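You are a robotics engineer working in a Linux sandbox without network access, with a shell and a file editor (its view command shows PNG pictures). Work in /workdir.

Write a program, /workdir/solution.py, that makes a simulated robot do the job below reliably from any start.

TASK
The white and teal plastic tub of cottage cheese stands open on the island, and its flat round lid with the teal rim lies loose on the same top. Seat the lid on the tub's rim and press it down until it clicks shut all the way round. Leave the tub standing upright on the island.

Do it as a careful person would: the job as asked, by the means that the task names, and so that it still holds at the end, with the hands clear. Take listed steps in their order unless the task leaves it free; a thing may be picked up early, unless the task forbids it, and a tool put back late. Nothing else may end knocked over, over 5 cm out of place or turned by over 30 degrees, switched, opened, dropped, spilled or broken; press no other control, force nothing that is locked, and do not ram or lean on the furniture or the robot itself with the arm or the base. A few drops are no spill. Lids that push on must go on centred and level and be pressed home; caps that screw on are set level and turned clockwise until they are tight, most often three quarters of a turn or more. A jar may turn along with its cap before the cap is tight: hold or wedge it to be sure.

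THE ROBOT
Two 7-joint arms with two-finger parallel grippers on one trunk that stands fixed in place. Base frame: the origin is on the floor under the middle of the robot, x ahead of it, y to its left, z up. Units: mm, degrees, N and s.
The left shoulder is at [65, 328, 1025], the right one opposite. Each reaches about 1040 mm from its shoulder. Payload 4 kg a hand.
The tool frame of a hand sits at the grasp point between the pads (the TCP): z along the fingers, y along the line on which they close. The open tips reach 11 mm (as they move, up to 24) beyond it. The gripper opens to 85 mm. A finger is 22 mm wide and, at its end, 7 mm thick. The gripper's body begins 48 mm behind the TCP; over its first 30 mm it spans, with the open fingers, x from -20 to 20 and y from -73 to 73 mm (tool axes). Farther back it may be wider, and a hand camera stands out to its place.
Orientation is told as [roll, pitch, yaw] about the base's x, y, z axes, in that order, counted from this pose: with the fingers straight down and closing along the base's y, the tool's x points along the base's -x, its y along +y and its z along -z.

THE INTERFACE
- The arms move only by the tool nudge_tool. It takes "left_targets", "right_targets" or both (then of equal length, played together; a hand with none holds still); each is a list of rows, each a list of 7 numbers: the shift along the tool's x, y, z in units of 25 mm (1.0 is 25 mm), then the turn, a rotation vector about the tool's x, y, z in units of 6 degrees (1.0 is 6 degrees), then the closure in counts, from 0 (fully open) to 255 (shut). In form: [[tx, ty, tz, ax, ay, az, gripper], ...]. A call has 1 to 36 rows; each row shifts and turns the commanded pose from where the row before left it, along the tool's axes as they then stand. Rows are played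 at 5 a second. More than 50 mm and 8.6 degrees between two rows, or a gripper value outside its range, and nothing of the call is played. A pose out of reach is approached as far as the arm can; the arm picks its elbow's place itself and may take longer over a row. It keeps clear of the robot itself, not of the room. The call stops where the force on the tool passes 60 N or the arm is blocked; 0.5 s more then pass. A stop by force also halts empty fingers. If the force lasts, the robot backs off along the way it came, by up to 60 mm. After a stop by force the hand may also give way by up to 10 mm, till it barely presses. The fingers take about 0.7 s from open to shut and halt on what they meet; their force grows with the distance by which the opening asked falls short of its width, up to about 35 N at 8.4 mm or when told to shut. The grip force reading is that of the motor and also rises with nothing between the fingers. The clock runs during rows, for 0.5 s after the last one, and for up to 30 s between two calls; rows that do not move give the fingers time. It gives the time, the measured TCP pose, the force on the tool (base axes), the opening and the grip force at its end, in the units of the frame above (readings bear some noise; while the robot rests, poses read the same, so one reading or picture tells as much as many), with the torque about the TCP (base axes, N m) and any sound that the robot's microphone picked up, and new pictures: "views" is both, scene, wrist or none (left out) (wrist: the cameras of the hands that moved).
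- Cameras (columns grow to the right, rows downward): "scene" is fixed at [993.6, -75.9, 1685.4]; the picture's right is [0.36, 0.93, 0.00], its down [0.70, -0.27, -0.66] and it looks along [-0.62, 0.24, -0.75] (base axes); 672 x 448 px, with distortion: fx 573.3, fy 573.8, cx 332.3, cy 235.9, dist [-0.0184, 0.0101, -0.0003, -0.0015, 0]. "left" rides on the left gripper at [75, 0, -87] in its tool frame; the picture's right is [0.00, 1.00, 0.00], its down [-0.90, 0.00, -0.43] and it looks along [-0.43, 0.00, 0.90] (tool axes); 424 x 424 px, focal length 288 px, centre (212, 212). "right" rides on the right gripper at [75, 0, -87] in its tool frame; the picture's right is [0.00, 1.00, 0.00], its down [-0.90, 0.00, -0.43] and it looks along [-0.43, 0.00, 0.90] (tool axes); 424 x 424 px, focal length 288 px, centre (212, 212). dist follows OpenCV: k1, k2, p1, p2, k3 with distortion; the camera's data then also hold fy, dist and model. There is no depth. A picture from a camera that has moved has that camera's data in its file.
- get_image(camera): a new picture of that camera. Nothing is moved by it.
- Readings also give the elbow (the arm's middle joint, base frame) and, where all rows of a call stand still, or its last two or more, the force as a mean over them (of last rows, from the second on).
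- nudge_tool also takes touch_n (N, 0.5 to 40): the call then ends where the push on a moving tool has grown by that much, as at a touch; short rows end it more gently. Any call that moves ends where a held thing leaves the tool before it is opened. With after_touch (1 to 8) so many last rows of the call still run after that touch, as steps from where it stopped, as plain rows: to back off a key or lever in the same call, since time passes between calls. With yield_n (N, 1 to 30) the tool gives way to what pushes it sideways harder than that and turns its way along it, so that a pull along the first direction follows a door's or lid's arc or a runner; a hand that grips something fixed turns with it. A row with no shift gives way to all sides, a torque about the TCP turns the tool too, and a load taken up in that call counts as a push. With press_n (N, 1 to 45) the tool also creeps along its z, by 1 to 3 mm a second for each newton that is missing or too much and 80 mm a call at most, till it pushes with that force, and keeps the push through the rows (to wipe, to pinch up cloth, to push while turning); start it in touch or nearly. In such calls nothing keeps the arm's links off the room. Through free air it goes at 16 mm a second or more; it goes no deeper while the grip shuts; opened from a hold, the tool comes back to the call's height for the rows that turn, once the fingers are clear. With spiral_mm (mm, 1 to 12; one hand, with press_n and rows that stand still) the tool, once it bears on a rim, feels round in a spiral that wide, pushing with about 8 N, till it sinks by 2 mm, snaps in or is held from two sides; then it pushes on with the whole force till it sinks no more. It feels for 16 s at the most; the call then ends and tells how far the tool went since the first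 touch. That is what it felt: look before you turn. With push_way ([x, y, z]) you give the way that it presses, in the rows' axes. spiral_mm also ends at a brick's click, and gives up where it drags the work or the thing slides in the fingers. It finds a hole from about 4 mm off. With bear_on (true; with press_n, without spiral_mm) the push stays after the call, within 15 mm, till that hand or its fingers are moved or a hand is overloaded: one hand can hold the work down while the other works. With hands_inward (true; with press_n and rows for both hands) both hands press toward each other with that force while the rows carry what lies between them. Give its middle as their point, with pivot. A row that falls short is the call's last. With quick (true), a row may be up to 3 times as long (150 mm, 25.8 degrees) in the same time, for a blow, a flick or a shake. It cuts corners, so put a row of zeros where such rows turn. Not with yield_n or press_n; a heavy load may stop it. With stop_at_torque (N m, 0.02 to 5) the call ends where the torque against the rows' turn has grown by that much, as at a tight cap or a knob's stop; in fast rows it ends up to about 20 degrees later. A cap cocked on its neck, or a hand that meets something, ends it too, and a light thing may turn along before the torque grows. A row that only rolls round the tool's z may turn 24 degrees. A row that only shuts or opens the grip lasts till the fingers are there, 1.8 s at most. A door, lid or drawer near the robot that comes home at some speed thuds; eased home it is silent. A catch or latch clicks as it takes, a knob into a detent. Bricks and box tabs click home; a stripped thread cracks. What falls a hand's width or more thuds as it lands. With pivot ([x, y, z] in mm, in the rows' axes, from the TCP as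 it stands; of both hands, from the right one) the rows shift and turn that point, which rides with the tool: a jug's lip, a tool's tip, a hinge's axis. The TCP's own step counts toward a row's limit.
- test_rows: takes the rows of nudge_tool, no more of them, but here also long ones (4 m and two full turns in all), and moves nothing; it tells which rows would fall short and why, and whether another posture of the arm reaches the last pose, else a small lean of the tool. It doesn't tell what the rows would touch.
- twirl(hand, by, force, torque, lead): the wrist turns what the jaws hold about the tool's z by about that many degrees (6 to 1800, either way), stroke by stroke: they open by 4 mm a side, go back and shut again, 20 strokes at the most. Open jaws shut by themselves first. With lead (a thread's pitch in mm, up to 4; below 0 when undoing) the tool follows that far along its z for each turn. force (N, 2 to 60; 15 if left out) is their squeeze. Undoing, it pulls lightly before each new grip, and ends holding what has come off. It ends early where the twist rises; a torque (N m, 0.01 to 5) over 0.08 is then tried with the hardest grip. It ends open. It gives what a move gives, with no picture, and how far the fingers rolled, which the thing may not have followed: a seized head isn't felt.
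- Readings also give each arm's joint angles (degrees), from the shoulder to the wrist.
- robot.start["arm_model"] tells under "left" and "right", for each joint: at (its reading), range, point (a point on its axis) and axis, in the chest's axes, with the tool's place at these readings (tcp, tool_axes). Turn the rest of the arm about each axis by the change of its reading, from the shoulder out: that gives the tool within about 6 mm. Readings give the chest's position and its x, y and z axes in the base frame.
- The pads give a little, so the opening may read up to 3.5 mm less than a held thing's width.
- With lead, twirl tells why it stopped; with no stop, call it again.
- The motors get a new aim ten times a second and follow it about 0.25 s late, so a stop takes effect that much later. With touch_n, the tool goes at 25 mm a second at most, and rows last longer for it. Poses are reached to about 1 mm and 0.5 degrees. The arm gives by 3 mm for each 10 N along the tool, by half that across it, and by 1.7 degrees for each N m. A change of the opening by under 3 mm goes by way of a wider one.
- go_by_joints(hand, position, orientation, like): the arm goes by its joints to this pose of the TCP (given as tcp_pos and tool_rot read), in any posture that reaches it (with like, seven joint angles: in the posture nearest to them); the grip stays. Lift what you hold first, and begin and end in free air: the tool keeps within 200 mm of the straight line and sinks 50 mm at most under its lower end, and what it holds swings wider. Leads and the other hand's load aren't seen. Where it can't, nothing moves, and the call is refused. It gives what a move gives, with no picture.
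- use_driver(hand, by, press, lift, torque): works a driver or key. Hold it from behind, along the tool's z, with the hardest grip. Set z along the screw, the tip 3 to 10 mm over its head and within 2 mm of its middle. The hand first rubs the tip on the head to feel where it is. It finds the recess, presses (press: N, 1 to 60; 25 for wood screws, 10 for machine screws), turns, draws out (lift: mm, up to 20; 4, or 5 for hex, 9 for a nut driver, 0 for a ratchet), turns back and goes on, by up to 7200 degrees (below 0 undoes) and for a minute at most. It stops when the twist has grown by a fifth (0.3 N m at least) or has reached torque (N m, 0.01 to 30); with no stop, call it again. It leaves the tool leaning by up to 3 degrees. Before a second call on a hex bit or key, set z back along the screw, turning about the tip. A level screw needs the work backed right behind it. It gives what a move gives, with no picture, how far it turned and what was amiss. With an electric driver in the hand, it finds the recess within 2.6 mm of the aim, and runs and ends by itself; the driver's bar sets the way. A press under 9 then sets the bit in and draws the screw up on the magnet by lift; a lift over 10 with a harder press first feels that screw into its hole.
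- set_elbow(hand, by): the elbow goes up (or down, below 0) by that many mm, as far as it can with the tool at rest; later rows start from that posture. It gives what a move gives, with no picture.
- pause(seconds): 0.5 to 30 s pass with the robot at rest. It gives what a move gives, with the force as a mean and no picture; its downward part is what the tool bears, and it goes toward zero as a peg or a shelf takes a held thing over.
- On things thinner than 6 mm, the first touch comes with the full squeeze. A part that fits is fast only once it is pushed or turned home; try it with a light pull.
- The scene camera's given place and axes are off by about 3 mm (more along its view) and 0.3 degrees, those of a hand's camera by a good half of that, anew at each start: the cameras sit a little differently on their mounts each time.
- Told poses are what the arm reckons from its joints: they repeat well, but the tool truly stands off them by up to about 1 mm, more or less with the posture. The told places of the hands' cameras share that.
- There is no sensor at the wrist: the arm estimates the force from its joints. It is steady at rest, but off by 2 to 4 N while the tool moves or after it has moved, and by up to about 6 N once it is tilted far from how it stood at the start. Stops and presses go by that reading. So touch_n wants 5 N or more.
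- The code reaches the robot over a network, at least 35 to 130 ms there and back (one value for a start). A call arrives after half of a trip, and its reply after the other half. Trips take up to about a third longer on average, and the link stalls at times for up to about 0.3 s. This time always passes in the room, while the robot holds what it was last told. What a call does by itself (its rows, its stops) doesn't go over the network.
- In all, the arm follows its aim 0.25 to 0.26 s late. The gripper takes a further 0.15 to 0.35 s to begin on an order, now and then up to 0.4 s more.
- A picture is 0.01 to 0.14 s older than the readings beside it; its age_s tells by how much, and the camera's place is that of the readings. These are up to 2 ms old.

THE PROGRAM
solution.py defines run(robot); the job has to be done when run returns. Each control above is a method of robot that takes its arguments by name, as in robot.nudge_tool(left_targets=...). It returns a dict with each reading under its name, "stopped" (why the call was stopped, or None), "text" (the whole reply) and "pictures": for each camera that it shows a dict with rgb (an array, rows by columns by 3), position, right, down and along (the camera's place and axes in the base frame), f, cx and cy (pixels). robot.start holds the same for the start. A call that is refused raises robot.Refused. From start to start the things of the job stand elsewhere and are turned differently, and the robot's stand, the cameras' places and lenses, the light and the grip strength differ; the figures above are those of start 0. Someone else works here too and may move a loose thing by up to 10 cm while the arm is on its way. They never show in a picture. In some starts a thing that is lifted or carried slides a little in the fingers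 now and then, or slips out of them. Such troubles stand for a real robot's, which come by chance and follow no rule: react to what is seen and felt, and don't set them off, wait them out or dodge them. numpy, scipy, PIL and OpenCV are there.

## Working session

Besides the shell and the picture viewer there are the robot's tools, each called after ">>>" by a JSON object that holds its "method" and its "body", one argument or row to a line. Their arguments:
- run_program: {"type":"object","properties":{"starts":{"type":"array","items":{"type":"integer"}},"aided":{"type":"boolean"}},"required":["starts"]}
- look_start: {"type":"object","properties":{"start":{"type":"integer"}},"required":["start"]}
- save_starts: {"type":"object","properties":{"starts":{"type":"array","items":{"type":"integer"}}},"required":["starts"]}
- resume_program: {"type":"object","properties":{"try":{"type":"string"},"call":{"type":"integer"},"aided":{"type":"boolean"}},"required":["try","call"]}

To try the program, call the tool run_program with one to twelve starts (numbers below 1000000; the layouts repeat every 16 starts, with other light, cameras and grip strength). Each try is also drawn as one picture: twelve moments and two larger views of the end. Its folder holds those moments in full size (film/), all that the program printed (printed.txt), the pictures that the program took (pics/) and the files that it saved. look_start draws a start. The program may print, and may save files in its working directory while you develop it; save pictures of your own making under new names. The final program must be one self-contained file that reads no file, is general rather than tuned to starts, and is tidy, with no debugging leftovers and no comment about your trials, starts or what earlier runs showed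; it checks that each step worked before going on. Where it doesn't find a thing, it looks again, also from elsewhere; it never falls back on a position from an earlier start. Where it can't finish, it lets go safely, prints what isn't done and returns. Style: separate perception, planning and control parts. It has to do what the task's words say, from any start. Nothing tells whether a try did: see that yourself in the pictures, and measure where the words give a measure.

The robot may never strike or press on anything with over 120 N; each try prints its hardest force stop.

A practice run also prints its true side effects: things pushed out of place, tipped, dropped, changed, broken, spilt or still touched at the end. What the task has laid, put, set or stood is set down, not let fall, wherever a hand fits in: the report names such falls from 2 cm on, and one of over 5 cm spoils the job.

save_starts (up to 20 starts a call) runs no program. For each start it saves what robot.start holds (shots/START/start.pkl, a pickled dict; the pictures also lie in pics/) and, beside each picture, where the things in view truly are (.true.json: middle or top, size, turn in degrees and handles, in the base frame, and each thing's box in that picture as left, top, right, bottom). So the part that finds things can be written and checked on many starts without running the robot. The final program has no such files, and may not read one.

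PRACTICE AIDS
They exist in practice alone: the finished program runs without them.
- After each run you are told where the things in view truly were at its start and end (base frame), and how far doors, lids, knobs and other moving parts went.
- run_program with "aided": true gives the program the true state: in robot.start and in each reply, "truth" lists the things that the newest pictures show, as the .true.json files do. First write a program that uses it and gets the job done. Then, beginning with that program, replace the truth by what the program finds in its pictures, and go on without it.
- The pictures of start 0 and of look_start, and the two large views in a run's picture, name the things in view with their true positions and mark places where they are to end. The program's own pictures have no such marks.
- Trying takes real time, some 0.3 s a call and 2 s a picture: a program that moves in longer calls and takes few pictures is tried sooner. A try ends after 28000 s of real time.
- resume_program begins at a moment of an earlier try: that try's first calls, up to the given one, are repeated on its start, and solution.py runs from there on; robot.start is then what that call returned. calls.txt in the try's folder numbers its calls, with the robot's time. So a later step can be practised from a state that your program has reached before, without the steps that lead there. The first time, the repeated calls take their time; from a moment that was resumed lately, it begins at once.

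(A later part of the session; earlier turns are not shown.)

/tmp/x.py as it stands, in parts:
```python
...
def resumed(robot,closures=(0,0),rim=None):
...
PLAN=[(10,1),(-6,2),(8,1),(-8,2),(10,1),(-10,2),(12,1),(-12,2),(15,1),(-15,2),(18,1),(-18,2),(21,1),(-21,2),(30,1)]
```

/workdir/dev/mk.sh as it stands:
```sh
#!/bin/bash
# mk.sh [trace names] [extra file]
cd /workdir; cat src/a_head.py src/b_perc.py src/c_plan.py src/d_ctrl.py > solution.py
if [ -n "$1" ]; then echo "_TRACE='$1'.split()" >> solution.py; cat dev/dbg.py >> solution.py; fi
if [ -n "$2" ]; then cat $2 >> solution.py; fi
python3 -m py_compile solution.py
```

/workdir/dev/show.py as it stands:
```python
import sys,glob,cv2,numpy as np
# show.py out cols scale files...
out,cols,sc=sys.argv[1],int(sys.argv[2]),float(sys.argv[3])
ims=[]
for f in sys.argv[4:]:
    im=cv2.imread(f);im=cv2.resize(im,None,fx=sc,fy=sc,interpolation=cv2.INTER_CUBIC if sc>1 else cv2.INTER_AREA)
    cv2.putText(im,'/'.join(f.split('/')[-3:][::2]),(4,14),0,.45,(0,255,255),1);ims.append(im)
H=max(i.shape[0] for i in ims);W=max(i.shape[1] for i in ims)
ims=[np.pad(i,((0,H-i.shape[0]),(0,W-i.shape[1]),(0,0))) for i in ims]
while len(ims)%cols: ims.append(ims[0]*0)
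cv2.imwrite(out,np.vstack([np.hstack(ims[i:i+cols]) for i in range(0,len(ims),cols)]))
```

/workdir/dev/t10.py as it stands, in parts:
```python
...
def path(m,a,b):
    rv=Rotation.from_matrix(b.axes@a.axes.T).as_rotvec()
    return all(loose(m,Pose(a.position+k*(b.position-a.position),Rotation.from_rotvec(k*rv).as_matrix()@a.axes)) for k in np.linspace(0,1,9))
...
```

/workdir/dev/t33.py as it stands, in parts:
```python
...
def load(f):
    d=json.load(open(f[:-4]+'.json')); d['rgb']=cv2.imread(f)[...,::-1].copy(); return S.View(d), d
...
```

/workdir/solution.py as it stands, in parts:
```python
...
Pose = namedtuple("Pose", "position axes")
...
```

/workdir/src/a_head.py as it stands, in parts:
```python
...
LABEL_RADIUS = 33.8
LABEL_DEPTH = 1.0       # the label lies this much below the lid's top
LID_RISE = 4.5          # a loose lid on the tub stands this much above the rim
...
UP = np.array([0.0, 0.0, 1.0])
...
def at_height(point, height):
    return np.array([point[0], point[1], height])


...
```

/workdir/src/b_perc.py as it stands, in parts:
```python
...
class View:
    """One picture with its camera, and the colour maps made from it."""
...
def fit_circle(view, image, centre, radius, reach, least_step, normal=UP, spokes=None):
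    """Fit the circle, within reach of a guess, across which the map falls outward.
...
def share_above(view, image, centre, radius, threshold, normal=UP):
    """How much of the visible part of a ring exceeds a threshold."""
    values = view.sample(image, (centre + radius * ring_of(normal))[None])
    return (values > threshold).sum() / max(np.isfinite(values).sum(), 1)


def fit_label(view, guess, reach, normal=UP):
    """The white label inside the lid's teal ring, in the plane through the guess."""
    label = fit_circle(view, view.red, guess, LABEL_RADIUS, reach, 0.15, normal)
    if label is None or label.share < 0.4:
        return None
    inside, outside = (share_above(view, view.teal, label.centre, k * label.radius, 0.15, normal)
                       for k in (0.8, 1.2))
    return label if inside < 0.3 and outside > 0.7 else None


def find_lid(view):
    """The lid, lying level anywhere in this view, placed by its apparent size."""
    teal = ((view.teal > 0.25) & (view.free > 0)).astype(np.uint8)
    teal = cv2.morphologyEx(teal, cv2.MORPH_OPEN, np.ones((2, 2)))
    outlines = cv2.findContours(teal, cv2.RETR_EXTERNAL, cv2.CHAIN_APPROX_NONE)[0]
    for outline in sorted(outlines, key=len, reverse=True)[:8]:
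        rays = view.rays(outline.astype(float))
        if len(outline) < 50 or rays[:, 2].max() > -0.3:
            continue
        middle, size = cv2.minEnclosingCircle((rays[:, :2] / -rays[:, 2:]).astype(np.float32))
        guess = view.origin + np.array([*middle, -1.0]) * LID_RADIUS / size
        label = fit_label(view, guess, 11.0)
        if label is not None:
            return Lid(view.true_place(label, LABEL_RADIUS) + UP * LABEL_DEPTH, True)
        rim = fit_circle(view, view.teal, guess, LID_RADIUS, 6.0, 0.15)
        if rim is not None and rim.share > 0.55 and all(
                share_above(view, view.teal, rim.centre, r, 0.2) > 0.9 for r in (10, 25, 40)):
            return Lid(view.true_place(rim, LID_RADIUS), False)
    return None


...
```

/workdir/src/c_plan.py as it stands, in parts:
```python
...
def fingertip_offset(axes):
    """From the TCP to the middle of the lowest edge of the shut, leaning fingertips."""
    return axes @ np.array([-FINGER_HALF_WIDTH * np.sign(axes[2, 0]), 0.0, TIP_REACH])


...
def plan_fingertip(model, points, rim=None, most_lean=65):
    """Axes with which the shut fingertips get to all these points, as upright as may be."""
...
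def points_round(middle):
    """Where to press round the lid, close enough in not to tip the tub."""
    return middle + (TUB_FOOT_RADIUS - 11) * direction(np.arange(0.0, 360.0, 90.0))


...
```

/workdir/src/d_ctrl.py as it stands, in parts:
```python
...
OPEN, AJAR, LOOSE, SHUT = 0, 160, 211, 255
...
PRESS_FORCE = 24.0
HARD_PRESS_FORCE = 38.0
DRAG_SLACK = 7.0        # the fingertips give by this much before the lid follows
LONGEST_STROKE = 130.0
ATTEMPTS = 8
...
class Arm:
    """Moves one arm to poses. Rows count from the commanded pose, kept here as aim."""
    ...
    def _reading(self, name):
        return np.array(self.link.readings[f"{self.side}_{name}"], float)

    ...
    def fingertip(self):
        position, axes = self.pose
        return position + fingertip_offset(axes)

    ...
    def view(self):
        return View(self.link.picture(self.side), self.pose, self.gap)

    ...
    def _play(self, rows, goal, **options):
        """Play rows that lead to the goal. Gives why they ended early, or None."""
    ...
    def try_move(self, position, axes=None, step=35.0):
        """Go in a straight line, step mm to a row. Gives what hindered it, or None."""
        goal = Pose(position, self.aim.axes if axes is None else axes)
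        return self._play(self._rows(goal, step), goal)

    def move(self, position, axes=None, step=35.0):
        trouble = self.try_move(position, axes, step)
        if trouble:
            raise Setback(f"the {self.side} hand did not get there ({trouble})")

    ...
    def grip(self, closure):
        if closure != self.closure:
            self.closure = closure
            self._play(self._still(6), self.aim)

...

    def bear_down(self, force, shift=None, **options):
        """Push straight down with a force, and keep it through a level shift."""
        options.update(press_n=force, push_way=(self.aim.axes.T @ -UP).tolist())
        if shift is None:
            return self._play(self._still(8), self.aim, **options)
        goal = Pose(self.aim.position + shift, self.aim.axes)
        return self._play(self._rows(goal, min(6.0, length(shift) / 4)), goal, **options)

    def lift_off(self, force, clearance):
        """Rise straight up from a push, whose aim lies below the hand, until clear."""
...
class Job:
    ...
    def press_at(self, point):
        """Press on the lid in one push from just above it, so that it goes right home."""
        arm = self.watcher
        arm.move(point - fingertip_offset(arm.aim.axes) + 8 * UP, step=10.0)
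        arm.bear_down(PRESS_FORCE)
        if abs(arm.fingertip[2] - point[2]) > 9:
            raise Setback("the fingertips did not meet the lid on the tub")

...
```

```bash
cd /workdir && cat > dev/x31.py <<'EOF'
def run(robot):
    job=resumed(robot,(LOOSE,OPEN),[803.,258.5,1023.]);arm=job.arms[1]
    def rep(tag):
        r=robot.get_image(camera='left');T={q['name']:q for q in r['truth']}
        q=T.get('lid');t=T.get('dairy tub')
        print(tag,job.link.readings['t'],q and (q['centre'],q['tilt'],q['foot_top_z']),t and (t['centre'],t['tilt']),job.link.readings['left_wrist_force'],arm.fingertip.round(2),job.link.clicked)
    def st(tag): print(tag,arm.fingertip.round(2),job.link.readings['left_wrist_force'],job.link.clicked)
    top=np.array([802.5,258.,1027.8])
    axes=plan_fingertip(arm.model,[top+UP*50,*points_round(top)])
    arm.grip(SHUT)
    arm.move(top-fingertip_offset(axes)+25*UP,axes,step=20.)
    arm.move(top-fingertip_offset(axes)+8*UP,step=10.);st('start')
    for d,step in PLAN:
        arm.try_move(arm.aim.position-d*UP,step=step);st(f'down {d}')
        if job.link.clicked: break
    arm.try_move(at_height(arm.aim.position,1090),step=10);rep('off')
EOF
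cat > dev/ex2.sh <<'EOF'
#!/bin/bash
cd /workdir; (cat dev/resume.py dev/x31.py; echo "$1") > /tmp/x.py; dev/mk.sh " " /tmp/x.py
EOF
chmod +x dev/ex2.sh; dev/ex2.sh "PLAN=[(10,1),(-6,2),(8,1),(-8,2),(10,1),(-10,2),(12,1),(-12,2),(15,1),(-15,2),(18,1),(-18,2),(21,1),(-21,2),(30,1)]"
```

```text
(no output)
```

>>> {"method": "resume_program", "body": {
  "try": "077_start258686",
  "call": 100,
  "aided": true
}}

```text
start 258686: the program ran to its end; ended at 182 s after 9 calls; force stops 0; side effects: none; picture: runs/094_start258686/film.png
truly, at the start (base frame, mm): dairy tub middle [804.0, 260.0, 969.0], turned -49.0 degrees; lid middle [643.0, -64.0, 919.0], turned -45.0 degrees
truly, at the end (base frame, mm): dairy tub middle [804.0, 259.0, 969.0], turned -49.0 degrees; lid middle [803.0, 260.0, 1023.0], turned -52.0 degrees; large paddle board middle [972.0, 662.0, 922.0], turned -99.0 degrees
start [ 802.7  257.2 1036.1] [-2.1, 0.3, 0.0] False
down 10 [ 803.   257.1 1028.3] [-0.2, 0.0, 1.6] False
down -6 [ 802.4  257.2 1032.3] [0.7, 2.0, -1.1] False
down 8 [ 802.6  257.3 1028. ] [-1.0, 1.0, 4.8] False
   heard snap 180.2 {}
down -8 [ 803.1  257.6 1032.1] [0.3, 0.9, 1.1] True
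off 181.6 ([803.0, 260.0, 1023.0], 0, [1019.0, 1028.0]) ([804.0, 259.0, 969.0], 0) [-1.4, 1.2, -0.6] [ 803.4  257.5 1064.1] True
```

```bash
cd /workdir && python3 - <<'EOF'
import glob,re,numpy as np
rows=[]
for f in sorted(glob.glob('runs/*/printed.txt')):
    t=open(f).read()
    d=re.findall(r'drag (9\d\d\.\d)',t); p=re.findall(r'press_at \((?:np\.float64\()?(10\d\d\.\d)',t)
    if d and p: rows.append((f[5:25],float(d[0]),float(p[0]),float(p[-1])))
print(len(rows))
a=np.array([r[1:] for r in rows])
if len(a): print('felt',a[:,0].min(),a[:,0].max(),'first press - planned top',np.percentile(a[:,1]-a[:,0]-113.8,[0,5,50,95,100]).round(1),'last',np.percentile(a[:,2]-a[:,0]-113.8,[0,5,50,95,100]).round(1))
d=[float(x) for f in glob.glob('runs/*/printed.txt') for x in re.findall(r'drag (9\d\d\.\d)',open(f).read())]
p=[float(x) for f in glob.glob('runs/*/printed.txt') for x in re.findall(r'press_at \((?:np\.float64\()?(10\d\d\.\d)',open(f).read())]
print(len(d),np.percentile(d,[0,5,50,95,100]),len(p),np.percentile(p,[0,5,50,95,100]) if p else '')
EOF
# reach_over pictures give the planned top: camera pose -> fingertip - 25
cat > dev/t34.py <<'EOF'
import sys, json, glob, numpy as np
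sys.path.insert(0,'/workdir/dev'); import solution_v6 as S
out=[]
for run in sorted(glob.glob('/workdir/runs/07[4-7]_start*')):
    fs=sorted(glob.glob(run+'/pics/*_left.json')+glob.glob(run+'/pics/*_right.json'))
    d=json.load(open(fs[-2])); ax=np.array([d['right'],d['down'],d['along']]); l=np.radians(25.4)
    z=ax[2]*np.cos(l)-ax[1]*np.sin(l); x=-ax[2]*np.sin(l)-ax[1]*np.cos(l)
    A=np.column_stack([x,ax[0],z]); tcp=np.array(d['position'])-A@S.CAMERA_PLACE
    out.append((tcp+S.fingertip_offset(A))[2]-25)
print(np.sort(out).round(1))
EOF
python3 dev/t34.py
```

```text
0
23 [912.5  912.64 913.4  914.   914.  ] 10 [1025.7   1025.835 1026.9   1028.53  1029.7  ]
[1025.8 1025.9 1026.  1026.1 1026.1 1026.2 1026.2 1026.2 1026.3 1026.4
 1026.5 1026.6 1026.6 1026.7 1026.7 1026.8 1026.8 1026.8 1026.9 1027.
 1027.  1027.1 1027.1 1027.2 1027.3 1027.3 1027.4 1027.4 1027.5 1027.5
 1027.5 1027.6 1027.7 1027.7 1027.8 1027.9 1027.9 1028.  1028.1 1028.1
 1028.2 1028.3 1028.3 1028.3 1028.4 1028.4 1028.4 1029.4]
```

```bash
cd /workdir && python3 - <<'EOF'
import re
p='src/d_ctrl.py'; s=open(p).read()
s=s.replace('''HARD_PRESS_FORCE = 38.0
''','''HARD_PRESS_FORCE = 38.0
PUSH_STEPS = [1.0] * 13 + [2.0, 3.0] + [4.0] * 4    # slow until the lid is met
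''')
s=s.replace('''    def bear_down(self, force, shift=None, **options):''','''    def push_down(self, steps, most_force):
        """Go down by these steps in one motion, so that the push only grows."""
        down = self.aim.axes.T @ -UP
        rows = [[*map(float, down * step / 25), 0.0, 0.0, 0.0, self.closure] for step in steps]
        self._play(rows, Pose(self.aim.position - sum(steps) * UP, self.aim.axes),
                   touch_n=most_force)

    def bear_down(self, force, shift=None, **options):''')
old='''        """Press on the lid in one push from just above it, so that it goes right home."""
        arm = self.watcher
        arm.move(point - fingertip_offset(arm.aim.axes) + 8 * UP, step=10.0)
        arm.bear_down(PRESS_FORCE)
'''
new='''        """Press on the lid. If the push dips before the click, the lid catches short of home."""
        arm = self.watcher
        arm.move(point - fingertip_offset(arm.aim.axes) + 8 * UP, step=10.0)
        if not self.link.clicked:
            arm.push_down(PUSH_STEPS, HARD_PRESS_FORCE)
        arm.bear_down(PRESS_FORCE)
'''
assert old in s
s=s.replace(old,new)
open(p,'w').write(s)

p='src/b_perc.py'; s=open(p).read()
old=s[s.index('def fit_label('):s.index('def find_lid(')]
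new='''def fit_label(view, guess, reach, normal=UP):
    """The white label inside the lid's teal ring, in the plane through the guess."""
    circle = fit_circle(view, view.red, guess, LABEL_RADIUS, reach, 0.15, normal)
    if circle is None or circle.share < 0.4:
        return None
    # Under glare the bead round the ring stands out more than the label's edge.
    for radius in (circle.radius, circle.radius * LABEL_RADIUS / BEAD_RADIUS):
        inside, outside = (share_above(view, view.teal, circle.centre, k * radius, 0.15, normal)
                           for k in (0.8, 1.28))
        if inside < 0.3 and outside > 0.7:
            return circle._replace(radius=radius)
    return None


'''
s=s.replace(old,new); open(p,'w').write(s)
p='src/a_head.py'; s=open(p).read()
s=s.replace('''LABEL_DEPTH = 1.0 ''','''BEAD_RADIUS = 41.0      # inside the raised bead round the lid's top
LABEL_DEPTH = 1.0 ''')
open(p,'w').write(s)
EOF
dev/mk.sh; diff solution.py dev/solution_v6.py
cat > dev/t35.py <<'EOF'
import sys, json, glob, cv2, numpy as np, pickle
from multiprocessing import Pool
sys.path.insert(0,'/workdir'); sys.path.insert(0,'/workdir/dev')
import solution as N, solution_v6 as O
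cv2.setNumThreads(1)
def one(f):
    d=json.load(open(f[:-4]+'.json')); d['rgb']=cv2.imread(f)[...,::-1].copy()
    tool=None
    if 'scene' not in f:
        ax=np.array([d['right'],d['down'],d['along']]); l=np.radians(25.4)
        z=ax[2]*np.cos(l)-ax[1]*np.sin(l); x=-ax[2]*np.sin(l)-ax[1]*np.cos(l)
        A=np.column_stack([x,ax[0],z]); tool=(np.array(d['position'])-A@N.CAMERA_PLACE,A)
        if abs(A[2,1])>.5: return None
    v=N.View(d,tool)
    a,b=O.find_lid(v),N.find_lid(v)
    return f,a and (a.top.round(1).tolist(),a.face_up),b and (b.top.round(1).tolist(),b.face_up)
if __name__=='__main__':
    fs=sorted(f for pat in sys.argv[1:] for f in glob.glob(pat))
    with Pool(4) as p: R=[r for r in p.map(one,fs,16) if r]
    pickle.dump(R,open('/tmp/t35.pkl','wb'))
    print(len(R),'old found',sum(r[1] is not None for r in R),'new found',sum(r[2] is not None for r in R))
    for r in R:
        if r[1]!=r[2]: print(r[0][-42:],r[1],r[2])
EOF
nproc; time python3 dev/t35.py 'runs/07[1-7]_start*/pics/*.png' 'runs/06[12]_start*/pics/*.png' 'runs/05[0-4]_start*/pics/*.png' | tail -80
```

```text
23d22
< BEAD_RADIUS = 41.0      # inside the raised bead round the lid's top
221,222c220,221
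<     circle = fit_circle(view, view.red, guess, LABEL_RADIUS, reach, 0.15, normal)
<     if circle is None or circle.share < 0.4:
---
>     label = fit_circle(view, view.red, guess, LABEL_RADIUS, reach, 0.15, normal)
>     if label is None or label.share < 0.4:
224,230c223,225
<     # Under glare the bead round the ring stands out more than the label's edge.
<     for radius in (circle.radius, circle.radius * LABEL_RADIUS / BEAD_RADIUS):
<         inside, outside = (share_above(view, view.teal, circle.centre, k * radius, 0.15, normal)
<                            for k in (0.8, 1.28))
<         if inside < 0.3 and outside > 0.7:
<             return circle._replace(radius=radius)
<     return None
---
>     inside, outside = (share_above(view, view.teal, label.centre, k * label.radius, 0.15, normal)
>                        for k in (0.8, 1.2))
>     return label if inside < 0.3 and outside > 0.7 else None
684d678
< PUSH_STEPS = [1.0] * 13 + [2.0, 3.0] + [4.0] * 4    # slow until the lid is met
859,865d852
<     def push_down(self, steps, most_force):
<         """Go down by these steps in one motion, so that the push only grows."""
<         down = self.aim.axes.T @ -UP
<         rows = [[*map(float, down * step / 25), 0.0, 0.0, 0.0, self.closure] for step in steps]
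<         self._play(rows, Pose(self.aim.position - sum(steps) * UP, self.aim.axes),
<                    touch_n=most_force)
< 
1237c1224
<         """Press on the lid. If the push dips before the click, the lid catches short of home."""
---
>         """Press on the lid in one push from just above it, so that it goes right home."""
1240,1241d1226
<         if not self.link.clicked:
<             arm.push_down(PUSH_STEPS, HARD_PRESS_FORCE)
2
runs/074_start382004/pics/000_right.png ([622.4, -162.6, 971.9], True) ([695.2, -170.9, 906.8], True)
runs/074_start382004/pics/001_right.png ([622.2, -162.6, 972.0], True) ([694.9, -170.9, 907.1], True)
runs/074_start382004/pics/017_right.png ([678.3, -171.7, 917.3], True) ([665.3, -176.1, 884.3], True)
runs/074_start382004/pics/076_left.png ([775.2, 220.3, 1029.9], True) ([771.4, 221.0, 995.4], True)
runs/074_start425930/pics/048_left.png None ([506.2, 291.7, 1058.7], True)
runs/074_start524259/pics/062_left.png ([624.5, -11.9, 1089.1], True) ([641.5, -27.2, 1049.9], True)
runs/074_start598319/pics/048_left.png None ([775.5, 125.3, 1057.2], True)
runs/074_start719741/pics/031_right.png ([616.9, -187.5, 918.6], True) ([603.9, -191.8, 884.7], True)
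runs/074_start719741/pics/062_left.png None ([673.5, -0.5, 1052.5], True)
runs/074_start765259/pics/017_right.png ([642.8, -133.0, 923.8], True) ([630.2, -138.6, 890.6], True)
runs/074_start765259/pics/032_right.png ([616.9, -186.8, 923.4], True) ([604.3, -191.7, 890.5], True)
runs/074_start869945/pics/033_right.png ([639.9, -138.3, 922.3], True) ([627.5, -143.6, 889.0], True)
runs/074_start869945/pics/105_left.png None ([775.4, -20.4, 984.3], True)
runs/074_start869945/pics/116_left.png None ([776.0, -20.1, 983.3], True)
runs/074_start886433/pics/000_right.png ([624.9, -93.8, 966.4], True) ([694.6, -102.1, 911.9], True)
runs/074_start886433/pics/001_right.png ([621.8, -93.0, 968.9], True) ([690.9, -101.2, 914.9], True)
runs/074_start886433/pics/048_left.png ([557.9, 170.1, 1086.1], True) ([571.2, 151.5, 1046.2], True)
runs/075_start191559/pics/000_right.png ([642.2, -121.4, 971.9], True) ([715.8, -134.0, 918.6], True)
runs/075_start328005/pics/017_right.png ([714.3, -133.6, 921.7], True) ([701.6, -139.1, 887.9], True)
runs/075_start536825/pics/106_left.png ([779.6, -19.8, 1023.6], True) ([778.6, -19.2, 987.2], True)
runs/075_start557948/pics/047_left.png None ([713.3, 174.6, 1057.0], True)
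runs/075_start718267/pics/000_right.png ([602.9, -133.6, 965.1], True) ([653.6, -134.1, 910.4], True)
runs/075_start718267/pics/001_right.png ([603.5, -133.8, 964.6], True) ([654.3, -134.3, 909.7], True)
runs/075_start718267/pics/017_right.png ([643.2, -133.7, 921.4], True) ([630.8, -139.6, 888.2], True)
runs/075_start718267/pics/048_left.png None ([632.2, -13.0, 1054.6], True)
runs/075_start726253/pics/062_left.png None ([676.1, -0.5, 1057.4], True)
runs/075_start7832/pics/193_left.png ([702.0, -67.5, 1021.7], True) ([699.0, -65.2, 985.6], True)
runs/075_start89746/pics/017_right.png None ([632.0, -68.9, 887.6], True)
runs/075_start89746/pics/032_right.png ([631.2, -127.8, 920.9], True) ([618.7, -133.3, 887.4], True)
runs/075_start913846/pics/000_right.png ([616.8, -161.4, 973.6], True) ([688.6, -169.3, 913.2], True)
runs/075_start913846/pics/001_right.png ([616.6, -161.4, 973.8], True) ([688.4, -169.3, 913.4], True)
runs/075_start913846/pics/017_right.png ([678.3, -169.9, 921.1], True) ([665.7, -174.8, 887.7], True)
runs/075_start913846/pics/124_left.png None ([621.3, -3.1, 1053.9], True)
runs/075_start917040/pics/062_left.png None ([721.2, 124.3, 1044.7], True)
runs/075_start920058/pics/000_right.png ([630.6, -83.6, 961.5], True) ([700.7, -101.1, 905.9], True)
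runs/075_start920058/pics/001_right.png None ([659.4, -92.5, 935.2], True)
runs/075_start920058/pics/147_left.png ([412.2, 320.5, 1087.3], True) ([420.2, 300.3, 1048.1], True)
runs/076_start192129/pics/000_right.png ([629.4, -92.7, 968.6], True) ([699.7, -103.9, 904.2], True)
runs/076_start320100/pics/017_right.png ([677.3, -170.3, 918.9], True) ([664.5, -174.7, 885.5], True)
runs/076_start431608/pics/019_right.png ([410.4, 49.7, 921.4], True) ([403.1, 38.9, 888.3], True)
runs/076_start431608/pics/048_right.png ([444.0, -155.7, 921.4], True) ([433.4, -163.2, 887.9], True)
runs/076_start494512/pics/017_right.png None ([641.4, -63.1, 920.4], True)
runs/076_start494512/pics/062_left.png ([712.1, 150.2, 1093.5], True) ([712.8, 129.0, 1055.4], True)
runs/076_start608035/pics/062_left.png None ([630.6, -24.9, 1056.3], True)
runs/076_start753034/pics/017_right.png ([677.5, -99.6, 917.8], True) ([665.0, -105.7, 884.4], True)
runs/076_start753034/pics/062_left.png None ([505.3, 295.4, 1052.4], True)
runs/076_start765234/pics/031_right.png ([631.8, -131.0, 920.9], True) None
runs/076_start765234/pics/062_left.png None ([551.2, 76.9, 1055.0], True)
runs/076_start765234/pics/085_left.png ([491.5, 196.9, 1036.2], True) ([480.9, 201.2, 1005.1], True)
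runs/076_start795593/pics/088_left.png ([786.9, -17.4, 1025.2], True) None
runs/076_start795593/pics/111_left.png None ([779.2, -19.7, 990.1], True)
runs/076_start795593/pics/128_left.png ([777.5, -20.7, 1022.1], True) ([776.1, -19.9, 985.7], True)
runs/076_start797083/pics/000_right.png ([619.5, -132.3, 946.8], True) ([690.8, -137.8, 871.3], True)
runs/076_start797083/pics/001_right.png ([619.5, -132.4, 947.1], True) ([690.7, -137.8, 871.7], True)
runs/076_start797083/pics/100_left.png None ([621.2, -16.8, 1059.8], True)
runs/076_start931990/pics/000_scene.png ([644.5, -210.1, 1034.4], True) ([691.0, -152.8, 893.9], True)
runs/076_start931990/pics/010_scene.png ([663.3, -191.4, 982.5], True) None
runs/077_start258686/pics/010_scene.png ([594.0, -58.3, 967.2], True) ([714.1, -76.6, 846.6], True)
runs/077_start258686/pics/017_right.png ([644.6, -62.2, 920.8], True) None
runs/077_start258686/pics/031_right.png ([631.2, -130.4, 920.7], True) None
runs/077_start258686/pics/083_left.png None ([808.5, 262.1, 1023.2], True)
runs/077_start258686/pics/089_left.png None ([809.5, 262.1, 1020.4], True)
runs/077_start258686/pics/090_scene.png None ([1010.4, 327.7, 895.9], True)
runs/077_start279708/pics/017_right.png ([641.2, -62.5, 921.0], True) ([629.2, -69.1, 887.5], True)
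runs/077_start279708/pics/032_right.png ([628.4, -129.5, 920.7], True) ([616.1, -135.1, 887.2], True)
runs/077_start279708/pics/062_left.png None ([693.8, 184.9, 1051.4], True)
runs/077_start372979/pics/062_left.png None ([625.1, -29.5, 1050.5], True)
runs/077_start437668/pics/000_right.png ([634.6, -166.7, 962.5], True) ([692.8, -171.4, 907.1], True)
runs/077_start437668/pics/001_right.png ([634.4, -166.7, 962.8], True) ([692.5, -171.3, 907.5], True)
runs/077_start524098/pics/017_right.png None ([631.3, -70.2, 889.1], True)
runs/077_start524098/pics/062_left.png None ([554.8, 77.0, 1056.6], True)
runs/077_start554549/pics/017_right.png ([710.5, -132.3, 918.7], True) ([698.2, -137.2, 885.6], True)
runs/077_start554549/pics/062_left.png None ([679.6, 12.0, 1053.5], True)
runs/077_start560685/pics/047_left.png ([679.7, 18.4, 1088.1], True) ([677.9, -2.8, 1048.4], True)
runs/077_start647159/pics/062_left.png None ([756.0, 142.0, 1053.1], True)
runs/077_start764710/pics/062_left.png None ([616.5, -14.4, 1046.8], True)
runs/077_start772545/pics/017_right.png None ([664.6, -102.6, 886.9], True)
runs/077_start772545/pics/031_right.png ([638.9, -135.8, 920.2], True) ([626.8, -141.1, 886.3], True)
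runs/077_start772545/pics/062_left.png None ([564.9, 152.4, 1058.3], True)
runs/077_start853648/pics/062_left.png ([709.5, 152.3, 1090.6], True) ([709.5, 131.5, 1051.6], True)
real	1m21.523s
user	2m33.525s
sys	0m3.517s
```

```bash
cd /workdir && python3 - <<'EOF'
p='src/b_perc.py'; s=open(p).read()
old=s[s.index('def fit_label('):s.index('def find_lid(')]
new='''def fit_label(view, guess, reach, normal=UP):
    """The white label inside the lid's teal ring, in the plane through the guess."""
    def teal_share(scale):
        return share_above(view, view.teal, label.centre, scale * label.radius, 0.15, normal)

    label = fit_circle(view, view.red, guess, LABEL_RADIUS, reach, 0.15, normal)
    if label is None or label.share < 0.4:
        return None
    if teal_share(1.1) > 0.7 and teal_share(1.3) < 0.35:
        # Under glare the bead stands out more than the label's edge.
        label = label._replace(radius=label.radius * LABEL_RADIUS / BEAD_RADIUS)
    return label if teal_share(0.8) < 0.3 and teal_share(1.2) > 0.7 else None


'''
s=s.replace(old,new); open(p,'w').write(s)
EOF
dev/mk.sh; time python3 dev/t35.py 'runs/07[1-7]_start*/pics/*.png' 'runs/06[12]_start*/pics/*.png' 'runs/05[0-4]_start*/pics/*.png' | cut -c1-130 | tail -120
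```

```text
3920 old found 3214 new found 3213
runs/050_start470945/pics/000_right.png ([622.2, -90.2, 969.6], True) None
runs/050_start470945/pics/001_right.png ([619.8, -89.8, 971.5], True) None
runs/050_start845124/pics/000_right.png ([627.7, -162.6, 971.6], True) ([701.0, -173.2, 903.4], True)
runs/050_start845124/pics/001_right.png ([627.5, -162.8, 971.4], True) ([700.7, -173.5, 903.2], True)
runs/050_start999990/pics/000_right.png ([632.1, -166.0, 966.9], True) ([688.9, -172.9, 912.4], True)
runs/050_start999990/pics/001_right.png ([631.6, -165.6, 967.2], True) ([688.3, -172.5, 912.9], True)
runs/051_start62427/pics/010_scene.png ([544.4, -114.8, 1012.7], True) None
runs/053_start898177/pics/000_right.png ([626.4, -89.2, 968.1], True) ([696.0, -100.1, 904.9], True)
runs/053_start898177/pics/001_right.png ([626.2, -89.1, 968.3], True) ([695.7, -100.0, 905.1], True)
runs/053_start900084/pics/000_right.png ([627.2, -161.4, 965.9], True) ([700.4, -172.3, 899.2], True)
runs/053_start900084/pics/001_right.png ([627.3, -161.5, 965.9], True) ([700.5, -172.3, 899.1], True)
runs/054_start195220/pics/000_right.png ([620.8, -158.6, 976.9], True) None
runs/054_start195220/pics/001_right.png ([620.9, -158.6, 976.8], True) None
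runs/054_start500471/pics/001_right.png ([654.8, -125.7, 976.9], True) ([731.1, -138.4, 913.9], True)
runs/061_start445921/pics/000_right.png None ([665.0, -93.5, 933.6], True)
runs/061_start445921/pics/001_right.png ([623.7, -89.3, 968.5], True) ([692.7, -99.8, 914.4], True)
runs/062_start377076/pics/000_right.png ([619.0, -160.6, 975.6], True) None
runs/062_start377076/pics/001_right.png ([619.2, -160.7, 975.4], True) ([644.2, -166.4, 955.0], True)
runs/062_start762822/pics/000_right.png ([627.6, -161.5, 966.1], True) ([701.0, -171.5, 901.5], True)
runs/062_start762822/pics/001_right.png ([628.2, -161.7, 965.9], True) ([701.7, -171.7, 901.3], True)
runs/072_start11503/pics/000_right.png None ([692.9, -132.3, 934.7], True)
runs/072_start276388/pics/000_right.png ([626.7, -157.3, 971.3], True) ([698.8, -170.4, 900.5], True)
runs/072_start276388/pics/001_right.png ([625.9, -157.3, 972.1], True) ([697.9, -170.4, 901.4], True)
runs/074_start382004/pics/000_right.png ([622.4, -162.6, 971.9], True) ([695.2, -170.9, 906.8], True)
runs/074_start382004/pics/001_right.png ([622.2, -162.6, 972.0], True) ([694.9, -170.9, 907.1], True)
runs/074_start886433/pics/000_right.png ([624.9, -93.8, 966.4], True) ([694.6, -102.1, 911.9], True)
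runs/074_start886433/pics/001_right.png ([621.8, -93.0, 968.9], True) ([690.9, -101.2, 914.9], True)
runs/075_start191559/pics/000_right.png ([642.2, -121.4, 971.9], True) ([715.8, -134.0, 918.6], True)
runs/075_start718267/pics/000_right.png ([602.9, -133.6, 965.1], True) ([653.6, -134.1, 910.4], True)
runs/075_start718267/pics/001_right.png ([603.5, -133.8, 964.6], True) ([654.3, -134.3, 909.7], True)
runs/075_start913846/pics/000_right.png ([616.8, -161.4, 973.6], True) ([688.6, -169.3, 913.2], True)
runs/075_start913846/pics/001_right.png ([616.6, -161.4, 973.8], True) ([688.4, -169.3, 913.4], True)
runs/075_start920058/pics/000_right.png ([630.6, -83.6, 961.5], True) ([700.7, -101.1, 905.9], True)
runs/075_start920058/pics/001_right.png None ([659.4, -92.5, 935.2], True)
runs/076_start931990/pics/000_scene.png ([644.5, -210.1, 1034.4], True) ([691.0, -152.8, 893.9], True)
runs/077_start258686/pics/083_left.png None ([808.5, 262.1, 1023.2], True)
runs/077_start258686/pics/089_left.png None ([809.5, 262.1, 1020.4], True)
runs/077_start437668/pics/001_right.png ([634.4, -166.7, 962.8], True) ([692.5, -171.3, 907.5], True)
real	1m18.789s
user	2m33.944s
sys	0m1.621s
```

```bash
cd /workdir && python3 - <<'EOF'
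p='src/b_perc.py'; s=open(p).read()
old=s[s.index('def fit_label('):s.index('def find_lid(')]
new='''def fit_label(view, guess, reach, normal=UP):
    """The white label inside the lid's teal ring, in the plane through the guess."""
    label = fit_circle(view, view.red, guess, LABEL_RADIUS, reach, 0.15, normal)
    if label is None or label.share < 0.4:
        return None
    inside, near, outside, far = (
        share_above(view, view.teal, label.centre, k * label.radius, 0.15, normal)
        for k in (0.8, 1.1, 1.2, 1.3))
    if inside < 0.3 and near > 0.7 and far < 0.35:
        # Under glare the bead stands out more than the label's edge.
        return label._replace(radius=label.radius * LABEL_RADIUS / BEAD_RADIUS)
    return label if inside < 0.3 and outside > 0.7 else None


'''
s=s.replace(old,new); open(p,'w').write(s)
EOF
dev/mk.sh; time python3 dev/t35.py 'runs/07[1-7]_start*/pics/*.png' 'runs/06[12]_start*/pics/*.png' 'runs/05[0-4]_start*/pics/*.png' | cut -c1-130 | tail -120
python3 dev/show.py dev/v.png 4 1 runs/050_start470945/pics/000_right.png runs/054_start195220/pics/000_right.png runs/062_start377076/pics/001_right.png runs/075_start920058/pics/001_right.png
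```

```text
3920 old found 3214 new found 3218
runs/050_start470945/pics/000_right.png ([622.2, -90.2, 969.6], True) ([691.4, -99.5, 910.1], True)
runs/050_start470945/pics/001_right.png ([619.8, -89.8, 971.5], True) ([688.5, -99.0, 912.5], True)
runs/050_start845124/pics/000_right.png ([627.7, -162.6, 971.6], True) ([701.0, -173.2, 903.4], True)
runs/050_start845124/pics/001_right.png ([627.5, -162.8, 971.4], True) ([700.7, -173.5, 903.2], True)
runs/050_start999990/pics/000_right.png ([632.1, -166.0, 966.9], True) ([688.9, -172.9, 912.4], True)
runs/050_start999990/pics/001_right.png ([631.6, -165.6, 967.2], True) ([688.3, -172.5, 912.9], True)
runs/051_start62427/pics/010_scene.png ([544.4, -114.8, 1012.7], True) ([656.6, -140.7, 909.0], True)
runs/053_start898177/pics/000_right.png ([626.4, -89.2, 968.1], True) ([696.0, -100.1, 904.9], True)
runs/053_start898177/pics/001_right.png ([626.2, -89.1, 968.3], True) ([695.7, -100.0, 905.1], True)
runs/053_start900084/pics/000_right.png ([627.2, -161.4, 965.9], True) ([700.4, -172.3, 899.2], True)
runs/053_start900084/pics/001_right.png ([627.3, -161.5, 965.9], True) ([700.5, -172.3, 899.1], True)
runs/054_start195220/pics/000_right.png ([620.8, -158.6, 976.9], True) ([691.3, -172.9, 909.7], True)
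runs/054_start195220/pics/001_right.png ([620.9, -158.6, 976.8], True) ([691.4, -172.9, 909.6], True)
runs/054_start500471/pics/001_right.png ([654.8, -125.7, 976.9], True) ([731.1, -138.4, 913.9], True)
runs/061_start445921/pics/000_right.png None ([665.0, -93.5, 933.6], True)
runs/061_start445921/pics/001_right.png ([623.7, -89.3, 968.5], True) ([692.7, -99.8, 914.4], True)
runs/062_start377076/pics/000_right.png ([619.0, -160.6, 975.6], True) ([690.3, -171.6, 912.9], True)
runs/062_start377076/pics/001_right.png ([619.2, -160.7, 975.4], True) ([690.6, -171.6, 912.8], True)
runs/062_start762822/pics/000_right.png ([627.6, -161.5, 966.1], True) ([701.0, -171.5, 901.5], True)
runs/062_start762822/pics/001_right.png ([628.2, -161.7, 965.9], True) ([701.7, -171.7, 901.3], True)
runs/072_start11503/pics/000_right.png None ([692.9, -132.3, 934.7], True)
runs/072_start276388/pics/000_right.png ([626.7, -157.3, 971.3], True) ([698.8, -170.4, 900.5], True)
runs/072_start276388/pics/001_right.png ([625.9, -157.3, 972.1], True) ([697.9, -170.4, 901.4], True)
runs/074_start382004/pics/000_right.png ([622.4, -162.6, 971.9], True) ([695.2, -170.9, 906.8], True)
runs/074_start382004/pics/001_right.png ([622.2, -162.6, 972.0], True) ([694.9, -170.9, 907.1], True)
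runs/074_start886433/pics/000_right.png ([624.9, -93.8, 966.4], True) ([694.6, -102.1, 911.9], True)
runs/074_start886433/pics/001_right.png ([621.8, -93.0, 968.9], True) ([690.9, -101.2, 914.9], True)
runs/075_start191559/pics/000_right.png ([642.2, -121.4, 971.9], True) ([715.8, -134.0, 918.6], True)
runs/075_start718267/pics/000_right.png ([602.9, -133.6, 965.1], True) ([653.6, -134.1, 910.4], True)
runs/075_start718267/pics/001_right.png ([603.5, -133.8, 964.6], True) ([654.3, -134.3, 909.7], True)
runs/075_start913846/pics/000_right.png ([616.8, -161.4, 973.6], True) ([688.6, -169.3, 913.2], True)
runs/075_start913846/pics/001_right.png ([616.6, -161.4, 973.8], True) ([688.4, -169.3, 913.4], True)
runs/075_start920058/pics/000_right.png ([630.6, -83.6, 961.5], True) ([700.7, -101.1, 905.9], True)
runs/076_start931990/pics/000_scene.png ([644.5, -210.1, 1034.4], True) ([691.0, -152.8, 893.9], True)
runs/077_start258686/pics/083_left.png None ([808.5, 262.1, 1023.2], True)
runs/077_start258686/pics/089_left.png None ([809.5, 262.1, 1020.4], True)
runs/077_start437668/pics/001_right.png ([634.4, -166.7, 962.8], True) ([692.5, -171.3, 907.5], True)
real	1m16.729s
user	2m29.025s
sys	0m2.655s
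```

View /workdir/dev/v.png

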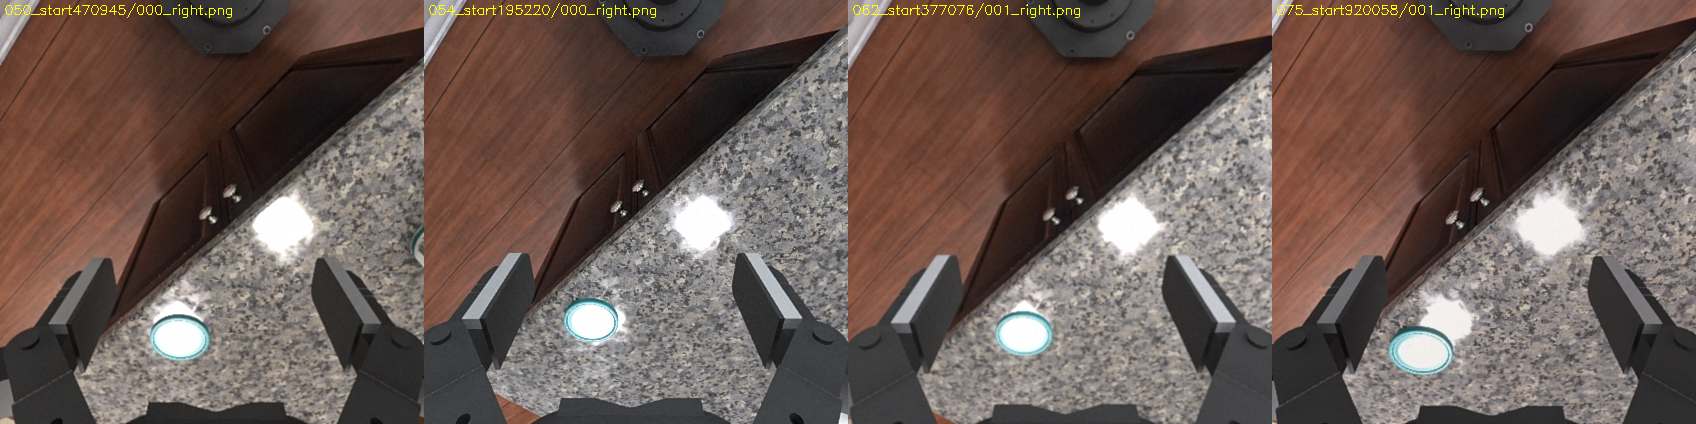

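```bash
cd /workdir && cat > dev/x32.py <<'EOF'
_pd=Arm.push_down
def _push(self,steps,f):
    a=self.fingertip[2];_pd(self,steps,f)
    print('   push from',round(a,1),'to',self.fingertip[2].round(1),'force',self._reading('wrist_force'),'clicked',self.link.clicked,'lean',round(np.degrees(np.arccos(-self.aim.axes[2,2]))))
Arm.push_down=_push
EOF
cat > dev/x33.py <<'EOF'
def run(robot):
    job=resumed(robot,(LOOSE,OPEN),[803.,258.5,1023.]);arm=job.arms[1]
    top=np.array([802.5,258.,1027.8])
    axes=plan_fingertip(arm.model,[top+UP*50,*points_round(top)])
    arm.grip(SHUT)
    arm.move(top-fingertip_offset(axes)+25*UP,axes,step=20.)
    job.press_at(top);arm.lift_off(PRESS_FORCE,30.)
    print(arm.fingertip,[q for q in robot.get_image(camera='left')['truth'] if q['name']=='lid'])
EOF
cat dev/resume.py dev/x32.py dev/x33.py > /tmp/x.py; dev/mk.sh " " /tmp/x.py
```

```text
(no output)
```

>>> {"method": "resume_program", "body": {
  "try": "077_start258686",
  "call": 100,
  "aided": true
}}

```text
start 258686: the program ran to its end; ended at 181 s after 7 calls; force stops 0; side effects: none; picture: runs/095_start258686/film.png
truly, at the start (base frame, mm): dairy tub middle [804.0, 260.0, 969.0], turned -49.0 degrees; lid middle [643.0, -64.0, 919.0], turned -45.0 degrees
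truly, at the end (base frame, mm): dairy tub middle [804.0, 259.0, 969.0], turned -49.0 degrees; lid middle [804.0, 259.0, 1022.0], turned -52.0 degrees; large paddle board middle [972.0, 662.0, 922.0], turned -99.0 degrees
   heard snap 177.2 {'touch_n': 38.0}
   push from 1036.1 to 1026.6 force [-2.9  2.8 21.2] clicked True lean 25
[ 802.2  257.5 1055.9] [{'name': 'lid', 'centre': [804.0, 259.0, 1022.0], 'size': [98.0, 98.0, 10.0], 'yaw': -52.0, 'tilt': 0, 'foot_top_z': [1017.0, 1027.0]}]
```

```bash
cd /workdir && dev/mk.sh "press_at" dev/x32.py
```

```text
(no output)
```

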